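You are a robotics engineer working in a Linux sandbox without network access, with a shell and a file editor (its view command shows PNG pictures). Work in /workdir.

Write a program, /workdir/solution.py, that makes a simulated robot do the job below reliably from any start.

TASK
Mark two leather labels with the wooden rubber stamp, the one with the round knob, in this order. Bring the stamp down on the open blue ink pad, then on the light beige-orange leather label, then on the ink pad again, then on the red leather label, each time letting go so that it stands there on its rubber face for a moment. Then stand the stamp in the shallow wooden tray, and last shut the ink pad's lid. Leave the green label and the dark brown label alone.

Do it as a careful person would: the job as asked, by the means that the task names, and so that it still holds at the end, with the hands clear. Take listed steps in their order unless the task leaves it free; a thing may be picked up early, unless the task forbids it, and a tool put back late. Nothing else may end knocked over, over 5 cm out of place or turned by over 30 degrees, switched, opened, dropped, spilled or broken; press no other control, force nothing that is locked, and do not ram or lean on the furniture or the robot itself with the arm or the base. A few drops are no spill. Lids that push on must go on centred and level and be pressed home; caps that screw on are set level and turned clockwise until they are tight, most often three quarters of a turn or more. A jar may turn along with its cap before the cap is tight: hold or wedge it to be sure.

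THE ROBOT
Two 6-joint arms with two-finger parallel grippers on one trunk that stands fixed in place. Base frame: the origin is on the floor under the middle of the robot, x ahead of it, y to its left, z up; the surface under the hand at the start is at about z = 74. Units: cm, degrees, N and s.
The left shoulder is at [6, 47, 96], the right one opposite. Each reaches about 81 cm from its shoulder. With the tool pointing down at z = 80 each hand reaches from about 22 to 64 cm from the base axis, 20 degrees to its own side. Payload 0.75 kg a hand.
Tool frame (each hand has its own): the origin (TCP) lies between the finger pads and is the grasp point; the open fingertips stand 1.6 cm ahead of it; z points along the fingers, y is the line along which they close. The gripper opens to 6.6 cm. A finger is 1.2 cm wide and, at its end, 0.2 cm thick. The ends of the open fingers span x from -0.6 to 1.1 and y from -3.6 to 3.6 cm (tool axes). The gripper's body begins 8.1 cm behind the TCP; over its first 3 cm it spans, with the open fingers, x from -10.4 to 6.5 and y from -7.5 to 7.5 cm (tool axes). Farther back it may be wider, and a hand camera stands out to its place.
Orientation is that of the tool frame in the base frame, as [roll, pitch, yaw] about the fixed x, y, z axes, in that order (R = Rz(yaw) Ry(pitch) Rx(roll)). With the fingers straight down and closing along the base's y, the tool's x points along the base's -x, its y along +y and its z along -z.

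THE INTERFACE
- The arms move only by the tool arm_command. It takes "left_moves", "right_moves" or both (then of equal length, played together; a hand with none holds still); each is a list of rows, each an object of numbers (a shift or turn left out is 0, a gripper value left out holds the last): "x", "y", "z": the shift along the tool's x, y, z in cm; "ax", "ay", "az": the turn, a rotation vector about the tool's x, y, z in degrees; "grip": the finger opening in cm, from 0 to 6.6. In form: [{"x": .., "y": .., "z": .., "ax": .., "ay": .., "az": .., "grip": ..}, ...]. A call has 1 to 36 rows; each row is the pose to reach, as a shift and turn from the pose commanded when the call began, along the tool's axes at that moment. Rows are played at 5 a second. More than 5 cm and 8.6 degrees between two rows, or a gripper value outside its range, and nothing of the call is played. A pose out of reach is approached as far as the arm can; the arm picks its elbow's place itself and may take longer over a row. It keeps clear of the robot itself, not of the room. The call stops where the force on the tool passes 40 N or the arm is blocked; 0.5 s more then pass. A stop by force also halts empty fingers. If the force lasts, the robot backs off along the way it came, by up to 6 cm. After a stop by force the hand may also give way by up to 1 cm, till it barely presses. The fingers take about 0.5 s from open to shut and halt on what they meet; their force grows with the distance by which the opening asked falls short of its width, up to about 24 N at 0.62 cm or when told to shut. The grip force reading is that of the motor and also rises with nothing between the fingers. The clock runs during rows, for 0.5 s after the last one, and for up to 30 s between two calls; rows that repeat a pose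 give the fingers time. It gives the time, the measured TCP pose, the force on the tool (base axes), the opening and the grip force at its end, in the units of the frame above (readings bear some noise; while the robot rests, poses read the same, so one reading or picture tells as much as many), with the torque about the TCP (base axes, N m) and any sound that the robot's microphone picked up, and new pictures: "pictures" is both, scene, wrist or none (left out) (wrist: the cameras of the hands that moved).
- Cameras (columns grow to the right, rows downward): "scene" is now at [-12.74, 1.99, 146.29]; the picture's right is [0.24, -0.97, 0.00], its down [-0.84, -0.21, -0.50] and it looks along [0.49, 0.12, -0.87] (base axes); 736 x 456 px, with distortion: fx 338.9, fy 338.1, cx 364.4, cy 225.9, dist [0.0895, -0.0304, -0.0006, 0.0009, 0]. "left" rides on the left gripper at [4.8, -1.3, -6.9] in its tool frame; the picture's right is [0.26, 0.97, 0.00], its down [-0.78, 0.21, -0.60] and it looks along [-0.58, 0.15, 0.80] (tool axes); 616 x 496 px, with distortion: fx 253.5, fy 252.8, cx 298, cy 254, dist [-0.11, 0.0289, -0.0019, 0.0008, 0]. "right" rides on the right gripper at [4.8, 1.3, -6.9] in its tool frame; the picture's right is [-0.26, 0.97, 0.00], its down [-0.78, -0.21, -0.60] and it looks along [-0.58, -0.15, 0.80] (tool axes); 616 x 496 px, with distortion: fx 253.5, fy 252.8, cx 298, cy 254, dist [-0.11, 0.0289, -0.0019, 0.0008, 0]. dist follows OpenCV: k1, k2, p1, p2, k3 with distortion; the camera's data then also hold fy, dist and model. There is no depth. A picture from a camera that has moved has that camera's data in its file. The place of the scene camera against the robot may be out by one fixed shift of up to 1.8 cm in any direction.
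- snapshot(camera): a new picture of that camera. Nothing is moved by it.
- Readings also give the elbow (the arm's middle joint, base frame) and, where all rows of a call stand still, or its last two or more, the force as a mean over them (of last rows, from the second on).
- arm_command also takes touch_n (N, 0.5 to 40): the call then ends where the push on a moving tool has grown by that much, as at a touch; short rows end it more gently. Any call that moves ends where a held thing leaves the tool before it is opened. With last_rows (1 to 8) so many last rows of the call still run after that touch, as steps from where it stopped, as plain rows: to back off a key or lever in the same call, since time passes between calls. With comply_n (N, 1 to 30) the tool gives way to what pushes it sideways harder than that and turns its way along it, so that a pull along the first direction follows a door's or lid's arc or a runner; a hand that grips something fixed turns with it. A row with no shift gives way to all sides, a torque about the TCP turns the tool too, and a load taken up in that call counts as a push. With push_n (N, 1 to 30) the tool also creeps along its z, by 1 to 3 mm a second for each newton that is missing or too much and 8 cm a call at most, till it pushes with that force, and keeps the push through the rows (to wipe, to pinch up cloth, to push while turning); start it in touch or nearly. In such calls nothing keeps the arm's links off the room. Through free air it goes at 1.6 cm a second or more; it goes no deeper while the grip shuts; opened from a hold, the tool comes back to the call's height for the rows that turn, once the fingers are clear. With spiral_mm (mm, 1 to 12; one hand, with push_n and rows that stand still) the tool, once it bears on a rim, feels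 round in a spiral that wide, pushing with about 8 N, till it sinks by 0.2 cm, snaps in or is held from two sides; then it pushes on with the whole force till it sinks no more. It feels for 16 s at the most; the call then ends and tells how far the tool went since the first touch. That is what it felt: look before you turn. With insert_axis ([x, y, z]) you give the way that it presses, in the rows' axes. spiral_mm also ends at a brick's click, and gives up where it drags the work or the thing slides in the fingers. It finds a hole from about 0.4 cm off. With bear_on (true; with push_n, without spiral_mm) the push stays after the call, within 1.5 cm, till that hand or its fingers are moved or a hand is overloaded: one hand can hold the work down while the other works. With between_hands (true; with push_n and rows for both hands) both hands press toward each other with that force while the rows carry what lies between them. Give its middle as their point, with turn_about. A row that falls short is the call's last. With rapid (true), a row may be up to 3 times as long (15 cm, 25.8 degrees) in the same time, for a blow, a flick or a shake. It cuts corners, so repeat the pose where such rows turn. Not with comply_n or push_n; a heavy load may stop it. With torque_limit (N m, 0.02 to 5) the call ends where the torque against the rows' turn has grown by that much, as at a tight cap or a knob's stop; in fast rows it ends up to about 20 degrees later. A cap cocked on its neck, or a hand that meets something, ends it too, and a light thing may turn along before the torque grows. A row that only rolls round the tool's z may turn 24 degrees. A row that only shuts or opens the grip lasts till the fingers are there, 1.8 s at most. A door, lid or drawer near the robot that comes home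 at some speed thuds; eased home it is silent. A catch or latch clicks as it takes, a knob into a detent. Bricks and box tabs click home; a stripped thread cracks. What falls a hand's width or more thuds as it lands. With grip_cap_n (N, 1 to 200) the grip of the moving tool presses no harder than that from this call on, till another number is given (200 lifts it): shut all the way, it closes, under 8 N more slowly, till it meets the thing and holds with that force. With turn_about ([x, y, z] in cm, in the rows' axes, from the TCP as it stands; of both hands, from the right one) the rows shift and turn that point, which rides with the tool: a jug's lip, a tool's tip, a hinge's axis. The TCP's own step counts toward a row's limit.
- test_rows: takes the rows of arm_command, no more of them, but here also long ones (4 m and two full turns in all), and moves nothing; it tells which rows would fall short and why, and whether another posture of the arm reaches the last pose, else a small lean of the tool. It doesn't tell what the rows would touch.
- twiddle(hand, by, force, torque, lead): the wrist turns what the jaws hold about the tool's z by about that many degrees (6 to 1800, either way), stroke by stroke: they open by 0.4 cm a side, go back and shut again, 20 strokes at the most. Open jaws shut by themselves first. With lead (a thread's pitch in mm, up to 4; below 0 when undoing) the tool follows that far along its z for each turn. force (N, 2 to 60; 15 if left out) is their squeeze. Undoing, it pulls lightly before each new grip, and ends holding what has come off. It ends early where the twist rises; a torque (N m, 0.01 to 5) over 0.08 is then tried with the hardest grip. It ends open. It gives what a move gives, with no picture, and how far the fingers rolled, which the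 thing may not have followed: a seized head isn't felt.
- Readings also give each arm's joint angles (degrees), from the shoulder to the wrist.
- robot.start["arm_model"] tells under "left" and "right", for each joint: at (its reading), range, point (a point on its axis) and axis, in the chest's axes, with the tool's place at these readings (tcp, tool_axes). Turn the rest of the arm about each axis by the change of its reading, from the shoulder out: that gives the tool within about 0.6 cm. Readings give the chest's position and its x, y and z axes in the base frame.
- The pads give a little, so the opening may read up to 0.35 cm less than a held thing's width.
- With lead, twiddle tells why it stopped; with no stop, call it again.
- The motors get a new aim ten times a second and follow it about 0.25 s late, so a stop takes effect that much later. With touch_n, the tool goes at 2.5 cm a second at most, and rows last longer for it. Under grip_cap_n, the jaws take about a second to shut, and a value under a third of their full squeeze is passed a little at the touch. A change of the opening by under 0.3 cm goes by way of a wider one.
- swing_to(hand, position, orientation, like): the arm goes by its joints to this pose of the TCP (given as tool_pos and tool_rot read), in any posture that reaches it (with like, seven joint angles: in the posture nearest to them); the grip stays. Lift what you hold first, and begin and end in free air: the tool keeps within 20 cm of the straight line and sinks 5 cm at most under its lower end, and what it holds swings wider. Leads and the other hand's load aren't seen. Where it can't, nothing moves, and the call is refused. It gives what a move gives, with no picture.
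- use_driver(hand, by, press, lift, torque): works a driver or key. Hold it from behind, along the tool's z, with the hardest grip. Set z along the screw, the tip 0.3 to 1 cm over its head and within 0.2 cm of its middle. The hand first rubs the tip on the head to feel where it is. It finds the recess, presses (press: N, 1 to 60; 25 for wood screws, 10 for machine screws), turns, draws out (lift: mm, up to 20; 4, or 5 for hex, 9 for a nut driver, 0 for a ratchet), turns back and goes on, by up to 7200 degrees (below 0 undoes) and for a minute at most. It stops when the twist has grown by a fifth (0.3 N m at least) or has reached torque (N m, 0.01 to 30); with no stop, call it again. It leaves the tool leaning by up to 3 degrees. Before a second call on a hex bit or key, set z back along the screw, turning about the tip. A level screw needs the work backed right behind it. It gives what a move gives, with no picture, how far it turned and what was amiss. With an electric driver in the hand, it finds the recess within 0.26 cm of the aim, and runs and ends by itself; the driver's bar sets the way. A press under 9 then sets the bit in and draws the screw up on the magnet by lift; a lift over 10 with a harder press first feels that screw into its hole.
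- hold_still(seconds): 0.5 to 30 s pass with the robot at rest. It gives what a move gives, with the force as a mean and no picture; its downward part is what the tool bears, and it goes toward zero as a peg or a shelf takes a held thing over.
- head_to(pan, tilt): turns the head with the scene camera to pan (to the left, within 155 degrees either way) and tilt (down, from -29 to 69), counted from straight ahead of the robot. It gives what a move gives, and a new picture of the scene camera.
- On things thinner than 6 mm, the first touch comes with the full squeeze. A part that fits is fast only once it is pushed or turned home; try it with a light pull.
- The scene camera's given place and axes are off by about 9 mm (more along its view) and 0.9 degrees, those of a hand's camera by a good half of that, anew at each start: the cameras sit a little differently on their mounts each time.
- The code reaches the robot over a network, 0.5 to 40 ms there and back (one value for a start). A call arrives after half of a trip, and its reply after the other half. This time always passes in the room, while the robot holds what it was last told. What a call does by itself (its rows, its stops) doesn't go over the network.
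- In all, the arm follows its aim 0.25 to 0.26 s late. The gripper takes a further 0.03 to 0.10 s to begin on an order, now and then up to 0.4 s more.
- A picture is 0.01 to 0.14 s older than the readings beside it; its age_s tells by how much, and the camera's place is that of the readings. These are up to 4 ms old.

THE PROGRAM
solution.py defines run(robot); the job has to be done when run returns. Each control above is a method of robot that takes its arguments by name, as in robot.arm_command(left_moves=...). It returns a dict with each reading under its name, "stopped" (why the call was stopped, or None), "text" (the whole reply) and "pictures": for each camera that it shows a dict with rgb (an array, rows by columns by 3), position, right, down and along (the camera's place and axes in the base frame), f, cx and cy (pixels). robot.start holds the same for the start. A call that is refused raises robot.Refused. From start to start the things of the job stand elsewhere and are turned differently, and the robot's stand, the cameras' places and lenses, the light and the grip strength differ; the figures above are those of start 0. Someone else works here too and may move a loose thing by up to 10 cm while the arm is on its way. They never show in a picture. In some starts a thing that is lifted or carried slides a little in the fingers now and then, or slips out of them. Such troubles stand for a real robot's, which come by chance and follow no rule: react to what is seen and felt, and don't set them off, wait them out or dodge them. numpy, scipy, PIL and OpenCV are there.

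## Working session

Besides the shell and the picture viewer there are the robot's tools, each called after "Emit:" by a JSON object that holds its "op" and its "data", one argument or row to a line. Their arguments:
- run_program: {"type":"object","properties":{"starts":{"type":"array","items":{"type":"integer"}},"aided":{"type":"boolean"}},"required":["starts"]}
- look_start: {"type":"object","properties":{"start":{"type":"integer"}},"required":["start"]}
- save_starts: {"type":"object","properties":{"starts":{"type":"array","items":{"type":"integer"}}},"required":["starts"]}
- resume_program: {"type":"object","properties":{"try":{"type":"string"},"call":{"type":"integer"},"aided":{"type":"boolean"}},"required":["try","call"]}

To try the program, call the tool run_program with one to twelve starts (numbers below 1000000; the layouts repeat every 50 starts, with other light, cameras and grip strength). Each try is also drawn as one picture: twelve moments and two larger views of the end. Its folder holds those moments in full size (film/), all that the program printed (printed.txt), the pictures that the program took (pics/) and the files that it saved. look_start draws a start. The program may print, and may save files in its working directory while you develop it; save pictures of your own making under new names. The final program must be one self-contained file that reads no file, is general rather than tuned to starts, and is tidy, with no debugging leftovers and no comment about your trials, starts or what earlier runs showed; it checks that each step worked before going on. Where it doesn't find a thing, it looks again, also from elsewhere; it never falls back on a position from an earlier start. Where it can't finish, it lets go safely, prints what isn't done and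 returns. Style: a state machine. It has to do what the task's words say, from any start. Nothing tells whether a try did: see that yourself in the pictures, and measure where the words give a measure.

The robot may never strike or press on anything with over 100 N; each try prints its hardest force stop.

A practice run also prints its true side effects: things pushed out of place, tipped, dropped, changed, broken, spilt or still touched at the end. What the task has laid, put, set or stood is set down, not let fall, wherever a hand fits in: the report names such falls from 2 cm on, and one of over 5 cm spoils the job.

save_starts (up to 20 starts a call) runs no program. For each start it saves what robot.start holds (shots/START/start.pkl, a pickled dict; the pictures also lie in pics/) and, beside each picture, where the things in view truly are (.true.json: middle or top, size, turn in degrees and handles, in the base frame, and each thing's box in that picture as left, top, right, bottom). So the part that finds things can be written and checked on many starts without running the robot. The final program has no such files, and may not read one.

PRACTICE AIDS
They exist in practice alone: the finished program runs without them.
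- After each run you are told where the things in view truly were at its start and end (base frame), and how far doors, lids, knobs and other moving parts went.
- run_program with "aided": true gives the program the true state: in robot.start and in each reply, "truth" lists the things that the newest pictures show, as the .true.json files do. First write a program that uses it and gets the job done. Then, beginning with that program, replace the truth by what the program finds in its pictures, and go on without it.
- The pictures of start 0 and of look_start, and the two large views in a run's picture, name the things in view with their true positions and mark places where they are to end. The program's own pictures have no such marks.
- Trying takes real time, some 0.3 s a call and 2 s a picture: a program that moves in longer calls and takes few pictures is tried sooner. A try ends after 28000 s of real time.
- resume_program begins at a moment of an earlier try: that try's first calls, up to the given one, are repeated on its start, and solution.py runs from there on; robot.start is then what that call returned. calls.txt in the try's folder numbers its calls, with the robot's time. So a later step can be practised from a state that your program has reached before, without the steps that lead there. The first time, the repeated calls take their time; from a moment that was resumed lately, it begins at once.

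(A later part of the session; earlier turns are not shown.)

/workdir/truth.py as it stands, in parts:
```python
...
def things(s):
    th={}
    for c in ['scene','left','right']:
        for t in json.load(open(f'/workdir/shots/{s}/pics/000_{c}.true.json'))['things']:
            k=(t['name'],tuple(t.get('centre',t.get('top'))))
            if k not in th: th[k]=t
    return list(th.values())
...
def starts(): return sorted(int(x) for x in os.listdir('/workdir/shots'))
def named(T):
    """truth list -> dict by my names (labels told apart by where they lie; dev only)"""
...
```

```bash
cd /workdir && cat dev/arm1.py dev/shapes_par.py dev/par.json dev/shapefit.py truth.py mont.py crop.py lp.py
```

```text
class Arm:
    FRICTION = np.array([0.18, 1.05, 0.48, 0.08, 0.3, 0.15])
    def __init__(self, link, side):
        self.link, self.side = link, side
        model = link.start["arm_model"][side]
        points = np.array(model["point"]) + link.start["chest position"]
        self.shoulder = points[1]
        self.upper, self.fore = norm(points[3] - points[1]), norm(points[5] - points[3])
        self.hand = norm(np.subtract(model["tcp"], model["point"][5]))
        sense = np.sign(model["axis"][0][2])
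        self.signs = np.array([sense, 1, 1, sense, 1, sense])
        offset = lean(points[3] - points[1]) - model["at"][1]
        self.zero = np.array([0, offset, -offset, 0, 0, 0])
        self.commanded = self.pose
        self.lag = {1: -self.FRICTION + [0, .4, 0, 0, .2, 0], -1: self.FRICTION + [0, .4, 0, 0, .2, 0]}
    @property
    def pose(self):
        r = self.link.last
        return make_pose(r[self.side + "_tool_pos"], Rotation.from_euler("xyz", r[self.side + "_tool_rot"], degrees=True).as_matrix())
    @property
    def joints(self):
        q = np.delete(self.link.last[self.side + "_joint angles"], 2) * self.signs + self.zero
        p = self.forward(q)[:3, 3]
        J = np.array([self.forward(q + d)[:3, 3] - p for d in np.eye(6) * .01]).T / .01
        return q + J.T @ np.linalg.solve(J @ J.T + 0.01 * np.eye(3), self.pose[:3, 3] - p)
    def forward(self, q):
        upper = rot_z(q[0]) @ rot_y(q[1]); fore = upper @ rot_y(q[2])
        tool = fore @ rot_z(q[3]) @ rot_y(q[4]) @ rot_z(q[5])
        return make_pose(self.shoulder + upper[:, 2] * self.upper + fore[:, 2] * self.fore + tool[:, 2] * self.hand, tool)
    def solve(self, pose):
        wrist = apply(pose, [0, 0, -self.hand]) - self.shoulder
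        d = norm(wrist)
        assert d < 60.3, d
        bend = np.degrees(np.arccos((d * d - self.upper ** 2 - self.fore ** 2) / (2 * self.upper * self.fore)))
        rise = lean(wrist) - np.degrees(np.arccos((d * d + self.upper ** 2 - self.fore ** 2) / (2 * self.upper * d)))
        rest = (rot_z(bearing(wrist)) @ rot_y(rise + bend)).T @ pose[:3, :3]
        roll = wrap(bearing(rest[:, 2]), 180)
        rest = rot_z(-roll) @ rest
        pitch = bearing([rest[2, 2], rest[0, 2]])
        return np.array([bearing(wrist), rise, bend, roll, pitch, bearing((rot_y(-pitch) @ rest)[:, 0])])
    def play(self, poses, grip=None, **kw):
        rows = []; full = []; prev = self.commanded
        for p in poses:
            rel = invert(prev) @ p
            n = int(max(1, np.ceil(norm(rel[:3, 3]) / 4.5), np.ceil(norm(to_rotvec(rel)) / 7.5)))
            full += [blend(prev, p, (k + 1) / n) for k in range(n)]; prev = p
        for i in range(0, len(full), 20):
            rows = []
            for p in full[i:i + 20]:
                rel = invert(self.commanded) @ p
                row = dict(zip(("x", "y", "z", "ax", "ay", "az"), map(float, [*rel[:3, 3], *to_rotvec(rel)])))
                if grip is not None: row["grip"] = grip
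                rows.append(row)
            o = self.link.call("arm_command", **{self.side + "_moves": rows}, **kw)
            bad = o["stopped"] or [l for l in o['text'].split('\n') if 'out of reach' in l]
            self.commanded = self.pose if bad else p
            if bad: print('STOP', bad); break
        return o
    def follow(self, path, learn=True, **kw):
        q0 = prev = self.joints; poses = []
        for q in path:
            way = np.clip((q - prev) / 0.05, -1, 1); prev = q
            lag = (self.lag[1] * (1 + way) + self.lag[-1] * (1 - way)) / 2
            poses.append(self.forward(q - lag))
        o = self.play(poses, **kw)
        if learn:
            got = self.joints
            for j in range(6):
                if abs(way[j]) == 1:
                    e = np.clip(got[j] - q[j],-.6,.6); s = int(way[j])
                    self.lag[s][j] += 0.8 * e; self.lag[-s][j] += 0.3 * e
        return o
    def glide(self, pose, step=2.0, **kw):
        here = self.pose; rel = invert(here) @ pose
        n = int(max(2, np.ceil(norm(rel[:3, 3]) / step), np.ceil(norm(to_rotvec(rel)) / 6)))
        a, b = self.joints, self.solve(pose)
        return self.follow([a + (b - a) * (k + 1) / n for k in range(n)], **kw)
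    def relax(self, rows=1, **kw):
        return self.play([self.forward(self.joints - (self.lag[1] + self.lag[-1]) / 2)] * rows, **kw)

import pickle
np.set_printoptions(precision=2,suppress=True,linewidth=200)
class Link:
    def __init__(s, robot): s.robot = robot; s.start = s.last = robot.start; s.log = [('start', {}, robot.start)]
    def call(s, name, **kw):
        o = getattr(s.robot, name)(**kw)
        if 'left_tool_pos' in o: s.last = o
        else: o = {**s.last, **o}
        for l in o['text'].split('\n'):
            if 'sound' in l or 'heard' in l: print('   SOUND', l)
        s.log.append((name, kw, o)); return o
    def save(s): pickle.dump(s.log, open('log.pkl', 'wb'))
def find(d,name): return [t for t in d['truth'] if t['name']==name and 'centre' in t]
PAR=dict(lL=4.8,lW=2.6,lr=.5,lh=.35,
 tL=15.,tW=10.,tr=1.,tin=.3,ttop=.1,
 rub=.4,rin=.15,bh=2.,sh=1.8,br=.3,bc=.2,bL=6.2,bW=3.2,n0=.85,nz=3.5,n1=.68,k1=1.15,k2=1.42,k3=1.5,k4=1.35,k5=.9,top=7.8,
 pL=11.,pW=7.2,pr=.6,ph=1.1,dL=11.2,d0=0.,d1=7.4,dr=.5,dz0=-.1,dz1=.5,tabW=2.8,tab1=8.3,tz0=.3,tz1=.5,
 fx0=-.2,fx1=1.,fy1=.1,fy0=0.,gx0=-1.2,gx1=1.4,gy1=1.3,gy0=0.,fz=1.55,gy2=1.3)
def shapes(name,P,arg=115):
    g=type('P',(),P)
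    if name in('beige','red','green','brown'): return [slab(g.lL,g.lW,g.lr,(0,0),(g.lh,0))]
    if name=='tray': return [slab(g.tL,g.tW,g.tr,(0,g.tin),(1.25,0),(1.4,g.ttop))]
    if name=='stamp':
      b=slab(g.bL,g.bW,g.br,(0,g.rin),(g.rub+.15,0),(g.sh,0),(g.bh,g.bc))
      ends=[np.maximum(b,[2.6,-9,0]),np.minimum(b,[-2.6,9,9])]; mid=b[(b[:,1]>0)|(b[:,2]>1.2)]
      return [*ends,mid,lathe((g.bh,g.n0),(g.nz,g.n1)),lathe((g.nz,g.n1),(4.8,g.k1),(5.7,g.k2),(6.3,g.k3),(6.9,g.k4),(7.4,g.k5),(g.top,.01))]
    if name=='pad':
        H=make_pose([0,3.7,1.2],rot_x(-arg))
        return [slab(g.pL,g.pW,g.pr,(0,0),(g.ph,0)),apply(H,slab(g.dL,g.d1-g.d0,g.dr,(g.dz0,0),(g.dz1,0))-[0,(g.d0+g.d1)/2,0]),apply(H,slab(g.tabW,g.tab1-7,.1,(g.tz0,0),(g.tz1,0))-[0,(7+g.tab1)/2,0])]
    if name=='fingers':
        f=np.array([[x,y,g.fz] for x in(g.fx0,g.fx1) for y in(g.fy0,g.fy1)]+[[g.gx0,g.gy0,-1.6],[g.gx1,g.gy0,-1.6],[g.gx0,g.gy2,-1.6],[g.gx1,g.gy1,-1.6]])+[0,arg/2,0]
        return [f,f*[1,-1,1]]
COL=dict(beige='wood',tray='wood',stamp='wood',red='red',green='green',brown='brown',pad='blue',fingers='black')
{"lL": 4.8091910027560445, "lW": 2.611896717754953, "lr": 0.5140127218734681, "lh": 0.26930820118962817, "tL": 15.052206017694786, "tW": 10.05939845914603, "tr": 0.8542307334309801, "tin": 0.19903207745933296, "ttop": 0.1589557196772498, "rub": 0.4988871488823549, "rin": 0.2137559699626995, "bh": 1.8866073383781437, "sh": 1.4410513410465158, "br": 0.3636472733605301, "bc": 0.327216978633299, "bL": 6.199538918627135, "bW": 3.053697561113083, "n0": 0.8483518127193783, "nz": 3.5131474731532943, "n1": 0.6849571646681123, "k1": 1.175367788110772, "k2": 1.5419091423291196, "k3": 1.565561364886564, "k4": 1.4359442207306246, "k5": 0.9425499371468358, "top": 7.824659439213711, "pL": 10.981048740155027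, "pW": 7.195424709179519, "pr": 0.5977890215362439, "ph": 0.9514002972950045, "dL": 10.919430375151768, "d0": 0.3461689796080869, "d1": 7.3410832213313, "dr": 0.4716377441178733, "dz0": -0.021314537551643708, "dz1": 0.48836819826501504, "tabW": 2.7443520718764414, "tab1": 8.344468065969735, "tz0": 0.3207227847548969, "tz1": 0.49920404043299776, "fx0": -0.11945566399631016, "fx1": 0.8407584065954143, "fy1": 0.06174956632522888, "fy0": -0.0976455376815848, "gx0": -1.1830310851032515, "gx1": 1.472909394889745, "gy1": 1.3477908078856802, "gy0": 0.18339192299152912, "fz": 1.4695738828411018, "gy2": 1.3}import sys,pickle,json,os
sys.path.insert(0,'/workdir')
TABLE_Z=74.
for f in('src/10_geometry.py','src/20_shapes.py','src/30_view.py','dev/shapes_par.py'): exec(open('/workdir/'+f).read())
from truth import *
from mont import mont
np.set_printoptions(precision=2,suppress=True,linewidth=200)
if os.path.exists('dev/par.json'): PAR.update(json.load(open('dev/par.json')))
def search(v,parts,col,pose,rad,step,axes=np.eye(3)[:2]):
    pts,pix,n=v.outline(parts,pose,60)
    g=np.mgrid[-rad:rad+.01:step,-rad:rad+.01:step].reshape(2,-1).T@axes
    U=v.project(apply(pose,pts)[None]+g[:,None]); d=max(1.5,.35*v.scale(pose[:3,3])) if col!='black' else 3
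    a=sample(v.colours[col],U-n*d); b=sample(v.colours[col],U+n*d,1.)
    s=(a*(1-b)).mean(1); return shifted(pose,g[s.argmax()]),s.max()
def grad(v,X,n):
    u=v.project(X); return u,np.stack([((v.project(X+e*1e-3)-u)*n).sum(1)/1e-3 for e in np.eye(3)],1)
def fit(v,parts,col,pose,sig=(1.5,4)):
    x=np.zeros(6); W=np.diag(1/np.repeat(sig,3)**2.); p0=pose
    for reach in np.maximum(np.array([.8,.6,.4,.25,.12,0])*v.scale(pose[:3,3]),2.5):
        pts,pix,n=v.outline(parts,pose,150); off,ok=v.edges(col,pix,n,reach); ok&=v.shows(pix)
        if col=='black': ok&=pts[:,2]>-1.5
        if ok.sum()<12: return None
        frac=ok.mean(); pts,n,e=pts[ok],n[ok],(pix+n*off[:,None])[ok]
        for it in range(4):
            X=apply(pose,pts); u,g=grad(v,X,n); r=((e-u)*n).sum(1); J=np.c_[g,np.radians(np.cross(X-pose[:3,3],g))]
            w=1/(1+(r/(reach/3))**2)/(reach/3)**2
            x+=np.linalg.solve(J.T@(J*w[:,None])+W,J.T@(w*r)-W@x); pose=shifted(turned(p0,from_rotvec(x[3:])),x[:3])
    return dict(pose=pose,pts=pts,n=n,e=e,r=r,frac=frac)
def tpose(t): 
    return make_pose([*t['centre'][:2],t['foot_top_z'][0]],rot_z(t['yaw']))
def toolpose(d,c): return make_pose(d[c+'_tool_pos'],Rotation.from_euler('xyz',d[c+'_tool_rot'],degrees=True).as_matrix())
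def frames():
    for s in starts():
        d=start(s); N=named(things(s))
        for c,p in d['pictures'].items(): yield f's{s}',c,p,d,N
    for run,s in(('003_start0',0),('005_start1',1),('007_start1',1)):
        L=pickle.load(open(f'runs/{run}/log.pkl','rb')); N0=named(things(s)); last=None
        for i,l in enumerate(L[:4] if run[:3]=='005' else L):
            d=l[-1]
            if 'left_tool_pos' in d: last=d
            N={**N0,**{k:t for k,t in named(d['truth']).items() if k in('stamp','pad','lid')}}
            if 'stamp' not in named(d['truth']): N.pop('stamp')
            if i:
                for c,p in d['pictures'].items(): yield f'r{run[:3]}_{i}',c,p,last,N
def draw(v,fits,Z=3):
    I=cv2.resize(np.clip(v.image[...,::-1]*220,0,255).astype(np.uint8),None,fx=Z,fy=Z,interpolation=cv2.INTER_CUBIC)
    for f in fits:
        for q in v.outline(shapes(f['name'],PAR,f['arg']),f['pose'],400)[1]: cv2.circle(I,tuple(((q+.5)*Z).astype(int)),0,(0,255,0),-1)
        for q in f['e']: cv2.circle(I,tuple(((q+.5)*Z).astype(int)),1,(0,0,255),-1)
    return I
def collect():
    out=[]
    for tag,c,p,d,N in frames():
        v=View(p); F=[]
        for k,t in N.items():
            if k not in COL or t.get('tilt',0)>5: continue
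            T=tpose(t); arg=N['lid']['now'] if 'lid' in N else 115
            if not v.shows(v.project(T[:3,3])): continue
            parts=shapes(k,PAR,arg); T1,s=search(v,parts,COL[k],T,4,.25)
            if s<.35: continue
            f=fit(v,parts,COL[k],T1)
            if f and f['frac']>.4: F.append(dict(f,name=k,arg=arg,true=T,s=s))
        if c!='scene' and d[c+'_gripper_width']>2:
            T=toolpose(d,c); arg=d[c+'_gripper_width']; parts=shapes('fingers',PAR,arg)
            T1,s=search(v,parts,'black',T,1,.1,v.pose[:3,:2].T); f=fit(v,parts,'black',T1,(.5,.3))
            if f: F.append(dict(f,name='fingers',arg=arg,true=T,s=s))
        if tag in SHOW and c!='scene': cv2.imwrite(f'view/fit_{tag}_{c}.png',draw(v,F))
        v.image=v.colours=None
        out.append(dict(tag=tag,c=c,v=v,F=F,tool=None if c=='scene' else toolpose(d,c),q=None if c=='scene' else d[c+'_joint angles']))
    return out
SHOW=('r005_2','r003_4','r003_3','r007_8','r007_76','r007_19')
if __name__=='__main__':
    out=collect(); pickle.dump(out,open('/tmp/fits.pkl','wb'))
    for k in COL:
        F=[f for o in out for f in o['F'] if f['name']==k]
        print(k,len(F),np.mean([f['frac'] for f in F]),np.mean([np.abs(f['r']).mean() for f in F]))
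import json,pickle,os,numpy as np
def things(s):
    th={}
    for c in ['scene','left','right']:
        for t in json.load(open(f'/workdir/shots/{s}/pics/000_{c}.true.json'))['things']:
            k=(t['name'],tuple(t.get('centre',t.get('top'))))
            if k not in th: th[k]=t
    return list(th.values())
def start(s): return pickle.load(open(f'/workdir/shots/{s}/start.pkl','rb'))
def starts(): return sorted(int(x) for x in os.listdir('/workdir/shots'))
def named(T):
    """truth list -> dict by my names (labels told apart by where they lie; dev only)"""
    o={}
    for t in T:
        if 'centre' not in t: continue
        n={'rubber stamp':'stamp','ink pad':'pad','label tray':'tray','ink pad lid':'lid','row counter':'counter'}.get(t['name'])
        if n: o[n]=t
    L=[t for t in T if t['name']=='leather label']
    c=o.get('counter')
    for t in L:
        d=np.subtract(t['centre'],c['centre'])[:2] if c else np.array([99,99])
        if np.abs(d-[-10.5,11]).max()<.3: o['brown']=t
        elif np.abs(d-[-26.5,-19]).max()<.3: o['green']=t
        elif 'pad' in o: o['beige' if t['centre'][1]>o['pad']['centre'][1] else 'red']=t
    return o
import sys,cv2,numpy as np
def mont(files,out,cols=3,scale=1.0,labels=None):
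    ims=[cv2.imread(f) if isinstance(f,str) else f for f in files]
    h=max(i.shape[0] for i in ims); w=max(i.shape[1] for i in ims)
    rows=(len(ims)+cols-1)//cols
    M=np.zeros((rows*h,cols*w,3),np.uint8)
    for k,i in enumerate(ims):
        i=i.copy()
        lab=labels[k] if labels else (files[k][-30:] if isinstance(files[k],str) else '')
        cv2.putText(i,lab,(3,14),0,0.45,(0,255,255),1)
        M[k//cols*h:k//cols*h+i.shape[0],k%cols*w:k%cols*w+i.shape[1]]=i
    if scale!=1: M=cv2.resize(M,None,fx=scale,fy=scale,interpolation=cv2.INTER_AREA if scale<1 else cv2.INTER_CUBIC)
    cv2.imwrite(out,M)
if __name__=='__main__':
    mont(sys.argv[4:],sys.argv[1],int(sys.argv[2]),float(sys.argv[3]))
import sys,cv2
from mont import mont
ims=[]
for a in sys.argv[3:]:
    f,x,y,r=a.split(':');x,y,r=int(x),int(y),int(r)
    I=cv2.copyMakeBorder(cv2.imread(f),r,r,r,r,0)[y:y+2*r,x:x+2*r]
    I=cv2.resize(I,(600,600),interpolation=cv2.INTER_CUBIC)
    ims.append(I[::-1,::-1].copy() if 'scene' not in f and 'film' not in f else I)
mont(ims,sys.argv[1],int(sys.argv[2]),labels=[a[-30:] for a in sys.argv[3:]])
import sys,pickle,cv2,glob
from mont import mont
run=glob.glob(f'/workdir/runs/{int(sys.argv[1]):03d}_*')[0]
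L=pickle.load(open(run+'/log.pkl','rb'))
ims=[];lab=[]
for i in map(int,sys.argv[4:]):
    for c,p in L[i][2]['pictures'].items():
        I=p['rgb'][...,::-1]
        ims.append((I if c=='scene' else I[::-1,::-1]).copy()); lab.append(f'{i} {c}')
mont(ims,'view/a.png',int(sys.argv[2]),float(sys.argv[3]),lab)
```

View /workdir/start0/pics/000_scene.png

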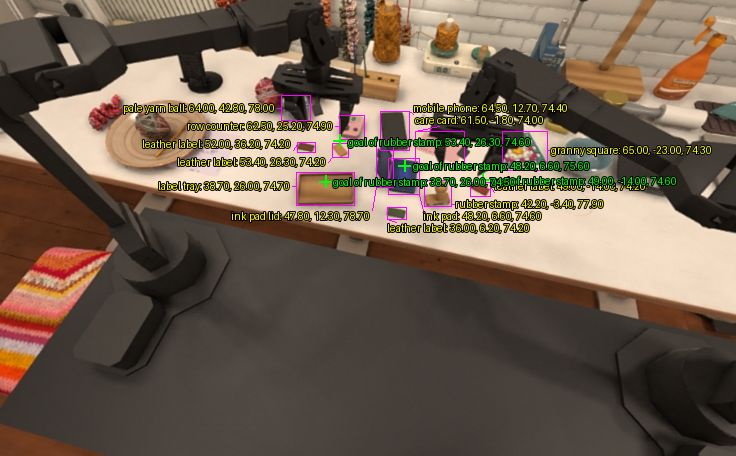

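```bash
cd /workdir && python lp.py 7 3 0.8 3 8 19 30 50 76 ; python - <<'E'
from truth import *
for s in starts():
    N=named(things(s))
    print(s,' '.join(f"{k[:3]}({N[k]['centre'][0]:.0f},{N[k]['centre'][1]:.0f},{N[k]['yaw']:.0f})" for k in ('stamp','pad','beige','red','tray','green','brown') if k in N))
for t in things(0): print(t)
E
cat plan.py; sed -n '/^def run/,$p' solution.py
```

```text
0 sta(42,-3,-69) pad(48,7,4) bei(53,26,-132) red(49,-14,-112) tra(39,26,106) gre(36,6,-90) bro(52,36,-90)
1 sta(27,-18,19) pad(35,-1,40) bei(42,12,-93) red(34,-16,-75) tra(30,19,16) gre(25,-2,-90) bro(41,28,-90)
2 sta(24,-20,-91) pad(31,3,-86) bei(35,13,5) red(41,-17,17) tra(27,30,89) gre(22,3,-90) bro(38,33,-90)
3 sta(43,-6,-30) pad(44,14,80) bei(54,35,-58) red(54,8,-73) tra(36,30,40) gre(36,13,-90) bro(52,43,-90)
4 sta(30,-17,-20) pad(32,0,-77) bei(43,19,-90) red(45,-15,75) tra(33,19,-42) gre(26,3,-90) bro(42,33,-90)
5 sta(26,-8,-172) pad(33,-0,-162) bei(40,21,79) red(39,-25,-137) tra(30,23,5) gre(24,-2,-90) bro(40,28,-90)
6 sta(36,-4,-143) pad(49,8,-120) bei(50,27,137) red(62,-12,75) tra(40,28,104) gre(36,9,-90) bro(52,39,-90)
7 sta(45,-10,170) pad(38,15,-99) bei(43,26,-90) red(34,-6,-157) tra(33,29,8) gre(26,10,-90) bro(42,40,-90)
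8 sta(43,-14,120) pad(40,10,130) bei(47,26,100) red(50,-8,-87) tra(29,28,12) gre(31,9,-90) bro(47,39,-90)
9 sta(47,-15,-26) pad(46,4,-108) bei(45,23,-142) red(44,-21,-9) tra(34,15,92) gre(36,2,-90) bro(52,32,-90)
10 sta(31,-10,154) pad(32,9,118) bei(36,27,14) red(25,-1,32) tra(27,34,-88) gre(19,8,-90) bro(35,38,-90)
11 sta(26,-9,110) pad(32,5,-159) bei(41,30,71) red(39,-12,-88) tra(28,24,0) gre(23,8,-90) bro(39,38,-90)
12 sta(30,-7,-167) pad(35,12,115) bei(45,34,-80) red(54,-6,27) tra(32,31,-67) gre(26,13,-90) bro(42,43,-90)
13 sta(28,-6,19) pad(36,6,-5) bei(45,25,117) red(44,-9,113) tra(34,24,2) gre(27,3,-90) bro(43,33,-90)
14 sta(44,-4,4) pad(41,9,-180) bei(46,28,-138) red(54,-5,-168) tra(30,32,139) bro(47,44,-90)
15 sta(34,-21,-103) pad(40,5,-8) bei(48,23,-161) red(42,-21,-75) tra(33,20,112) gre(31,5,-90) bro(47,35,-90)
16 sta(41,4,-56) pad(38,16,-174) bei(38,23,136) red(43,-18,-146) tra(30,35,172) gre(25,8,-90) bro(41,38,-90)
17 sta(33,-23,107) pad(38,1,94) bei(56,29,140) red(48,-14,175) tra(38,19,-98) gre(30,3,-90) bro(46,33,-90)
18 sta(45,-10,56) pad(39,7,124) bei(43,27,110) red(37,-22,-21) tra(35,25,-94) gre(29,3,-90) bro(45,33,-90)
19 sta(27,-0,-43) pad(42,5,-100) bei(48,26,123) red(39,-13,-63) tra(31,22,-109) gre(31,6,-90) bro(47,36,-90)
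20 sta(46,-8,-156) pad(46,1,3) bei(52,30,6) red(55,-22,-83) tra(48,16,-84) gre(36,6,-90) bro(52,36,-90)
21 sta(31,-5,-121) pad(34,10,-3) bei(40,29,-65) red(49,-10,9) gre(26,7,-90) bro(42,37,-90)
22 sta(37,-6,60) pad(35,19,-15) bei(49,28,149) red(39,4,106) tra(32,32,-171) gre(31,11,-90) bro(47,41,-90)
23 sta(33,-17,-143) pad(37,0,-10) bei(44,15,-176) red(45,-27,-75) tra(31,13,-13) gre(27,-2,-90) bro(43,28,-90)
24 sta(38,-9,177) pad(39,6,-90) bei(45,23,174) red(34,-25,-45) gre(28,-2,-90) bro(44,28,-90)
25 sta(35,-8,141) pad(39,6,-1) bei(49,28,27) red(38,-15,-139) tra(36,29,123) gre(30,8,-90) bro(46,38,-90)
26 sta(30,-4,174) pad(40,1,72) bei(42,25,158) red(39,-22,136) tra(30,22,-30) gre(27,3,-90) bro(43,33,-90)
27 sta(32,-19,164) pad(46,2,84) bei(49,22,137) red(62,-14,175) tra(35,24,-55) gre(31,3,-90) bro(47,33,-90)
28 sta(36,-18,6) pad(40,3,80) bei(46,21,107) red(47,-17,-27) tra(34,21,-60) gre(28,3,-90) bro(44,33,-90)
29 sta(27,-20,128) pad(39,-2,-10) bei(42,23,35) red(40,-24,101) tra(35,13,-8) gre(26,-2,-90) bro(42,28,-90)
30 sta(27,6,90) pad(40,12,162) bei(36,21,-56) red(47,-7,-120) tra(32,31,3) gre(31,12,-90) bro(47,42,-90)
31 sta(33,-20,-82) pad(37,-4,-65) bei(38,15,93) red(28,-7,-162) tra(29,27,160) gre(24,3,-90) bro(40,33,-90)
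32 sta(31,-17,-138) pad(46,3,-166) bei(51,12,-97) red(44,-20,-43) tra(41,21,100) gre(36,2,-90) bro(52,32,-90)
33 sta(35,-8,46) pad(39,4,92) bei(46,34,-109) red(46,-18,-166) tra(33,26,144) gre(24,8,-90) bro(40,38,-90)
34 sta(34,-5,-112) pad(39,9,-43) bei(46,19,18) red(59,-12,-15) tra(30,28,-63) gre(31,6,-90) bro(47,36,-90)
35 sta(42,0,90) pad(39,11,111) bei(50,26,-72) red(40,-17,49) tra(32,27,88) gre(31,10,-90) bro(47,40,-90)
36 sta(35,-14,-125) pad(32,8,67) bei(40,28,-124) red(26,-8,138) tra(25,26,157) bro(38,38,-90)
37 sta(29,-13,-112) pad(31,-1,-54) bei(32,15,168) red(39,-15,-164) tra(27,28,-117) bro(36,33,-90)
{'name': 'rubber stamp', 'centre': [42.2, -3.4, 77.9], 'size': [6.2, 3.2, 7.8], 'yaw': -69.0, 'tilt': 0, 'foot_top_z': [74.0, 81.8], 'handles': [[42.2, -3.4, 80.1]], 'box': [424, 180, 451, 206]}
{'name': 'ink pad', 'centre': [48.2, 6.6, 74.6], 'size': [11.0, 7.2, 1.3], 'yaw': 4.0, 'tilt': 0, 'foot_top_z': [74.0, 75.3], 'box': [388, 158, 419, 194]}
{'name': 'leather label', 'centre': [53.4, 26.3, 74.2], 'size': [4.8, 2.6, 0.4], 'yaw': -132.0, 'tilt': 0, 'foot_top_z': [74.0, 74.3], 'box': [332, 143, 348, 157]}
{'name': 'leather label', 'centre': [49.0, -14.0, 74.2], 'size': [4.8, 2.6, 0.4], 'yaw': -112.0, 'tilt': 0, 'foot_top_z': [74.0, 74.3], 'box': [470, 182, 490, 196]}
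{'name': 'label tray', 'top': [38.7, 26.0, 74.5], 'size': [13.6, 8.6], 'yaw': 106.0}
{'name': 'ink pad lid', 'centre': [47.8, 12.3, 78.7], 'handles': [[47.7, 14.0, 82.3]], 'moves': 'turns', 'axis': [-1.0, -0.07, 0.0], 'pivot': [47.9, 10.3, 75.2], 'now': 115.0, 'shut_open': [0.0, 115.0], 'box': [376, 139, 393, 187]}
{'name': 'leather label', 'centre': [36.0, 6.2, 74.2], 'size': [4.8, 2.6, 0.4], 'yaw': -90.0, 'tilt': 0, 'foot_top_z': [74.0, 74.3], 'box': [387, 207, 406, 219]}
{'name': 'label tray', 'centre': [38.7, 26.0, 74.7], 'size': [15.0, 10.0, 1.4], 'yaw': 106.0, 'tilt': 0, 'foot_top_z': [74.0, 75.4], 'box': [296, 172, 354, 205]}
{'name': 'leather label', 'centre': [52.0, 36.2, 74.2], 'size': [4.8, 2.6, 0.4], 'yaw': -90.0, 'tilt': 0, 'foot_top_z': [74.0, 74.3], 'box': [297, 142, 315, 152]}
{'name': 'care card', 'centre': [61.5, -1.8, 74.0], 'size': [12.7, 7.6, 0.0], 'yaw': -103.0, 'tilt': 0, 'foot_top_z': [74.0, 74.0], 'box': [415, 131, 464, 164]}
{'name': 'row counter clear key', 'centre': [60.6, 23.5, 76.0], 'handles': [[60.6, 23.5, 76.2]], 'moves': 'slides', 'axis': [0.0, 0.0, -1.0], 'now': -0.0, 'shut_open': [0.0, 0.2]}
{'name': 'row counter plus key', 'centre': [60.6, 26.5, 76.0], 'handles': [[60.6, 26.5, 76.2]], 'moves': 'slides', 'axis': [0.0, 0.0, -1.0], 'now': -0.0, 'shut_open': [0.0, 0.2]}
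{'name': 'row counter', 'centre': [62.5, 25.2, 74.9], 'size': [6.4, 8.4, 1.9], 'yaw': -90.0, 'tilt': 0, 'foot_top_z': [74.0, 75.9], 'box': [339, 115, 364, 139]}
{'name': 'mobile phone', 'centre': [64.5, 12.7, 74.4], 'size': [7.3, 15.2, 0.9], 'yaw': -73.0, 'tilt': 0, 'foot_top_z': [74.0, 74.9], 'box': [380, 111, 409, 150]}
{'name': 'granny square', 'centre': [65.0, -23.0, 74.3], 'corners': [[72.9, -26.1, 74.3], [68.0, -15.1, 74.3], [57.1, -20.0, 74.3], [62.0, -30.9, 74.3]], 'top_z': 74.3, 'own_corners': [[57.1, -20.0, 74.3], [62.0, -30.9, 74.3], [72.9, -26.1, 74.3], [68.0, -15.1, 74.3]], 'lies_open': 1.0, 'box': [502, 131, 547, 170]}
{'name': 'pale yarn ball', 'centre': [64.0, 42.8, 78.0], 'size': [8.0, 8.0, 8.0], 'yaw': -90.0, 'tilt': 0, 'foot_top_z': [74.0, 82.0], 'box': [281, 95, 310, 120]}
from truth import *
import cv2
from mont import mont
ims=[]
names=set()
for s in starts():
    I=np.full((260,400,3),255,np.uint8)
    P=lambda x,y:(int(200-y*3.6),int(255-x*3.6))
    d=start(s)
    for t in things(s):
        names.add(t['name'])
        if 'centre' in t and 'size' in t:
            a=np.radians(t['yaw']);u=np.array([np.cos(a),np.sin(a)]);v=np.array([-u[1],u[0]])
            pts=[P(*(np.array(t['centre'][:2])+i*u*t['size'][0]/2+j*v*t['size'][1]/2)) for i,j in((1,1),(1,-1),(-1,-1),(-1,1))]
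            col={'rubber stamp':(0,120,255),'ink pad':(255,0,0),'leather label':(0,0,255) if t['yaw']!=-90 else (0,120,0),'label tray':(0,160,200)}.get(t['name'],(170,170,170))
            cv2.polylines(I,[np.array(pts)],True,col,1)
        if t['name']=='ink pad lid':
            ax=np.array(t['axis'][:2]);p=np.array(t['pivot'][:2]);h=np.array(t['handles'][0][:2])
            cv2.polylines(I,[np.array([P(*(p+ax*5.5)),P(*(p-ax*5.5)),P(*(h-ax*5.5)),P(*(h+ax*5.5))])],True,(200,0,200),1)
    for h,y in(('left',47),('right',-47)):
        cv2.circle(I,P(6,y),4,(0,0,0),-1); cv2.circle(I,P(*d[h+'_tool_pos'][:2]),2,(0,0,0),-1)
        cv2.circle(I,P(6,y),int(55*3.6),(200,200,200),1)
    cv2.putText(I,str(s),(3,40),0,0.7,(0,0,0),2);cv2.rectangle(I,(0,0),(399,259),(0,0,0))
    ims.append(I)
mont(ims,'view/a.png',5,1,labels=['']*len(ims))
print(names)
for s in starts():
    d=start(s)
    if abs(d['right_tool_pos'][1])>40 or abs(d['left_tool_pos'][1])>45: print(s,d['left_tool_pos'],d['left_tool_rot'],d['right_tool_pos'],d['right_tool_rot'],d['right_joint angles'])
def run(robot):
    L=Link(robot); A={h:Arm(L,h) for h in('left','right')}
    def go(h,p,az,tilt,tag='',**kw):
        a=A[h]
        if az is None: az=bearing(np.array(p)-a.shoulder)
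        T=make_pose(p,tool_rotation(az,tilt)); o=a.glide(T,**kw)
        s=find(o,'rubber stamp'); l=find(o,'ink pad lid'); pd=find(o,'ink pad')
        print(len(L.log)-1,tag,h,np.array(p),'err',a.pose[:3,3]-p,to_rotvec(a.pose@invert(T)),'Fz',o[h+'_force'][2],'stamp',s and (np.array(s[0]['handles'][0])-a.pose[:3,3],s[0]['foot_top_z'][0],s[0]['tilt'],s[0]['yaw']),'lid',l and l[0]['now'],pd and pd[0]['centre'])
        return o
    def snap(h): L.call('snapshot',camera=h)
    def grip(h,g,**kw):
        A[h].relax(); o=A[h].play([A[h].commanded]*2,grip=g,**kw); s=find(o,'rubber stamp'); print('grip',o[h+'_gripper_width'],o[h+'_gripper_force'],s and (s[0]['centre'],s[0]['tilt'],s[0]['yaw']))
    W=dict(pictures='wrist')
    try:
        L.call('head_to',pan=0,tilt=50)
        k=np.array([26.7,-18.3,80.1]); pad=np.array([35.3,-.8,81.4]); be=np.array([42.2,12.1,80.45]); U=UP
        go('right',k+[0,0,4],None,30,**W)
        go('right',k+[0,0,4],None,10,**W)
        go('right',k,None,10,step=1,**W)
        grip('right',0,**W)
        go('right',k+U*6,None,10,**W)
        go('right',pad+U*5,None,10,**W)
        for z in(2,1,.5,0,-.5,-1,-1.5): go('right',pad+U*z,None,10,step=.5,learn=z>.4,tag='down')
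        snap('right')
        grip('right',6.6,**W)
        go('right',pad+U*7,None,10,**W)
        go('right',[30,-15,88],None,20,**W)
        go('left',pad+U*8,None,10,**W)
        s=np.array(find(L.last,'rubber stamp')[0]['handles'][0])
        go('left',s+U*3,None,10,**W)
        go('left',s,None,10,step=1,**W)
        grip('left',0,**W)
        go('left',s+U*10,None,10,**W)
        go('left',be+U*11,None,10,**W)
        go('left',be+U*11,-90,10,**W)
        go('left',be+U*11,-130,10,**W)
        go('left',be+U*11,0,10,**W)
        go('left',be+U*5,None,10,**W)
        for z in(2,1,.5,0,-.5,-1,-1.5): go('left',be+U*z,None,10,step=.5,learn=z>.4,tag='down')
        grip('left',6.6,**W)
        L.call('hold_still',seconds=2)
        grip('left',0,**W)
        go('left',be+U*5,None,25,**W)
        t=np.array([38,35,80.1])
        go('left',t+U*5,None,10,**W)
        for z in(2,1,.5,0,-.5,-1,-1.5): go('left',t+U*z,None,10,step=.5,learn=z>.4,tag='down')
        grip('left',6.6,**W)
        go('left',t+U*8,None,10,**W)
        go('left',be+U*1,None,0,**W)
        grip('left',0)
        piv=np.array([32.9,2.1,75.2]); n=np.array([-.643,.766,0])
        go('left',piv+n*6+U*12,None,10,**W)
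        go('left',piv+n*6+U*7,None,10,**W)
        for a in range(125,40,-8):
            go('left',piv+6*(-n*np.cos(np.radians(a))+U*np.sin(np.radians(a)))+U*1.6,None,10,step=.5,tag='lid%d'%a)
            if a in(93,69,45): snap('right')
        go('left',pad+U*3,None,10,**W)
        snap('right');snap('scene')
    finally: L.save()
```

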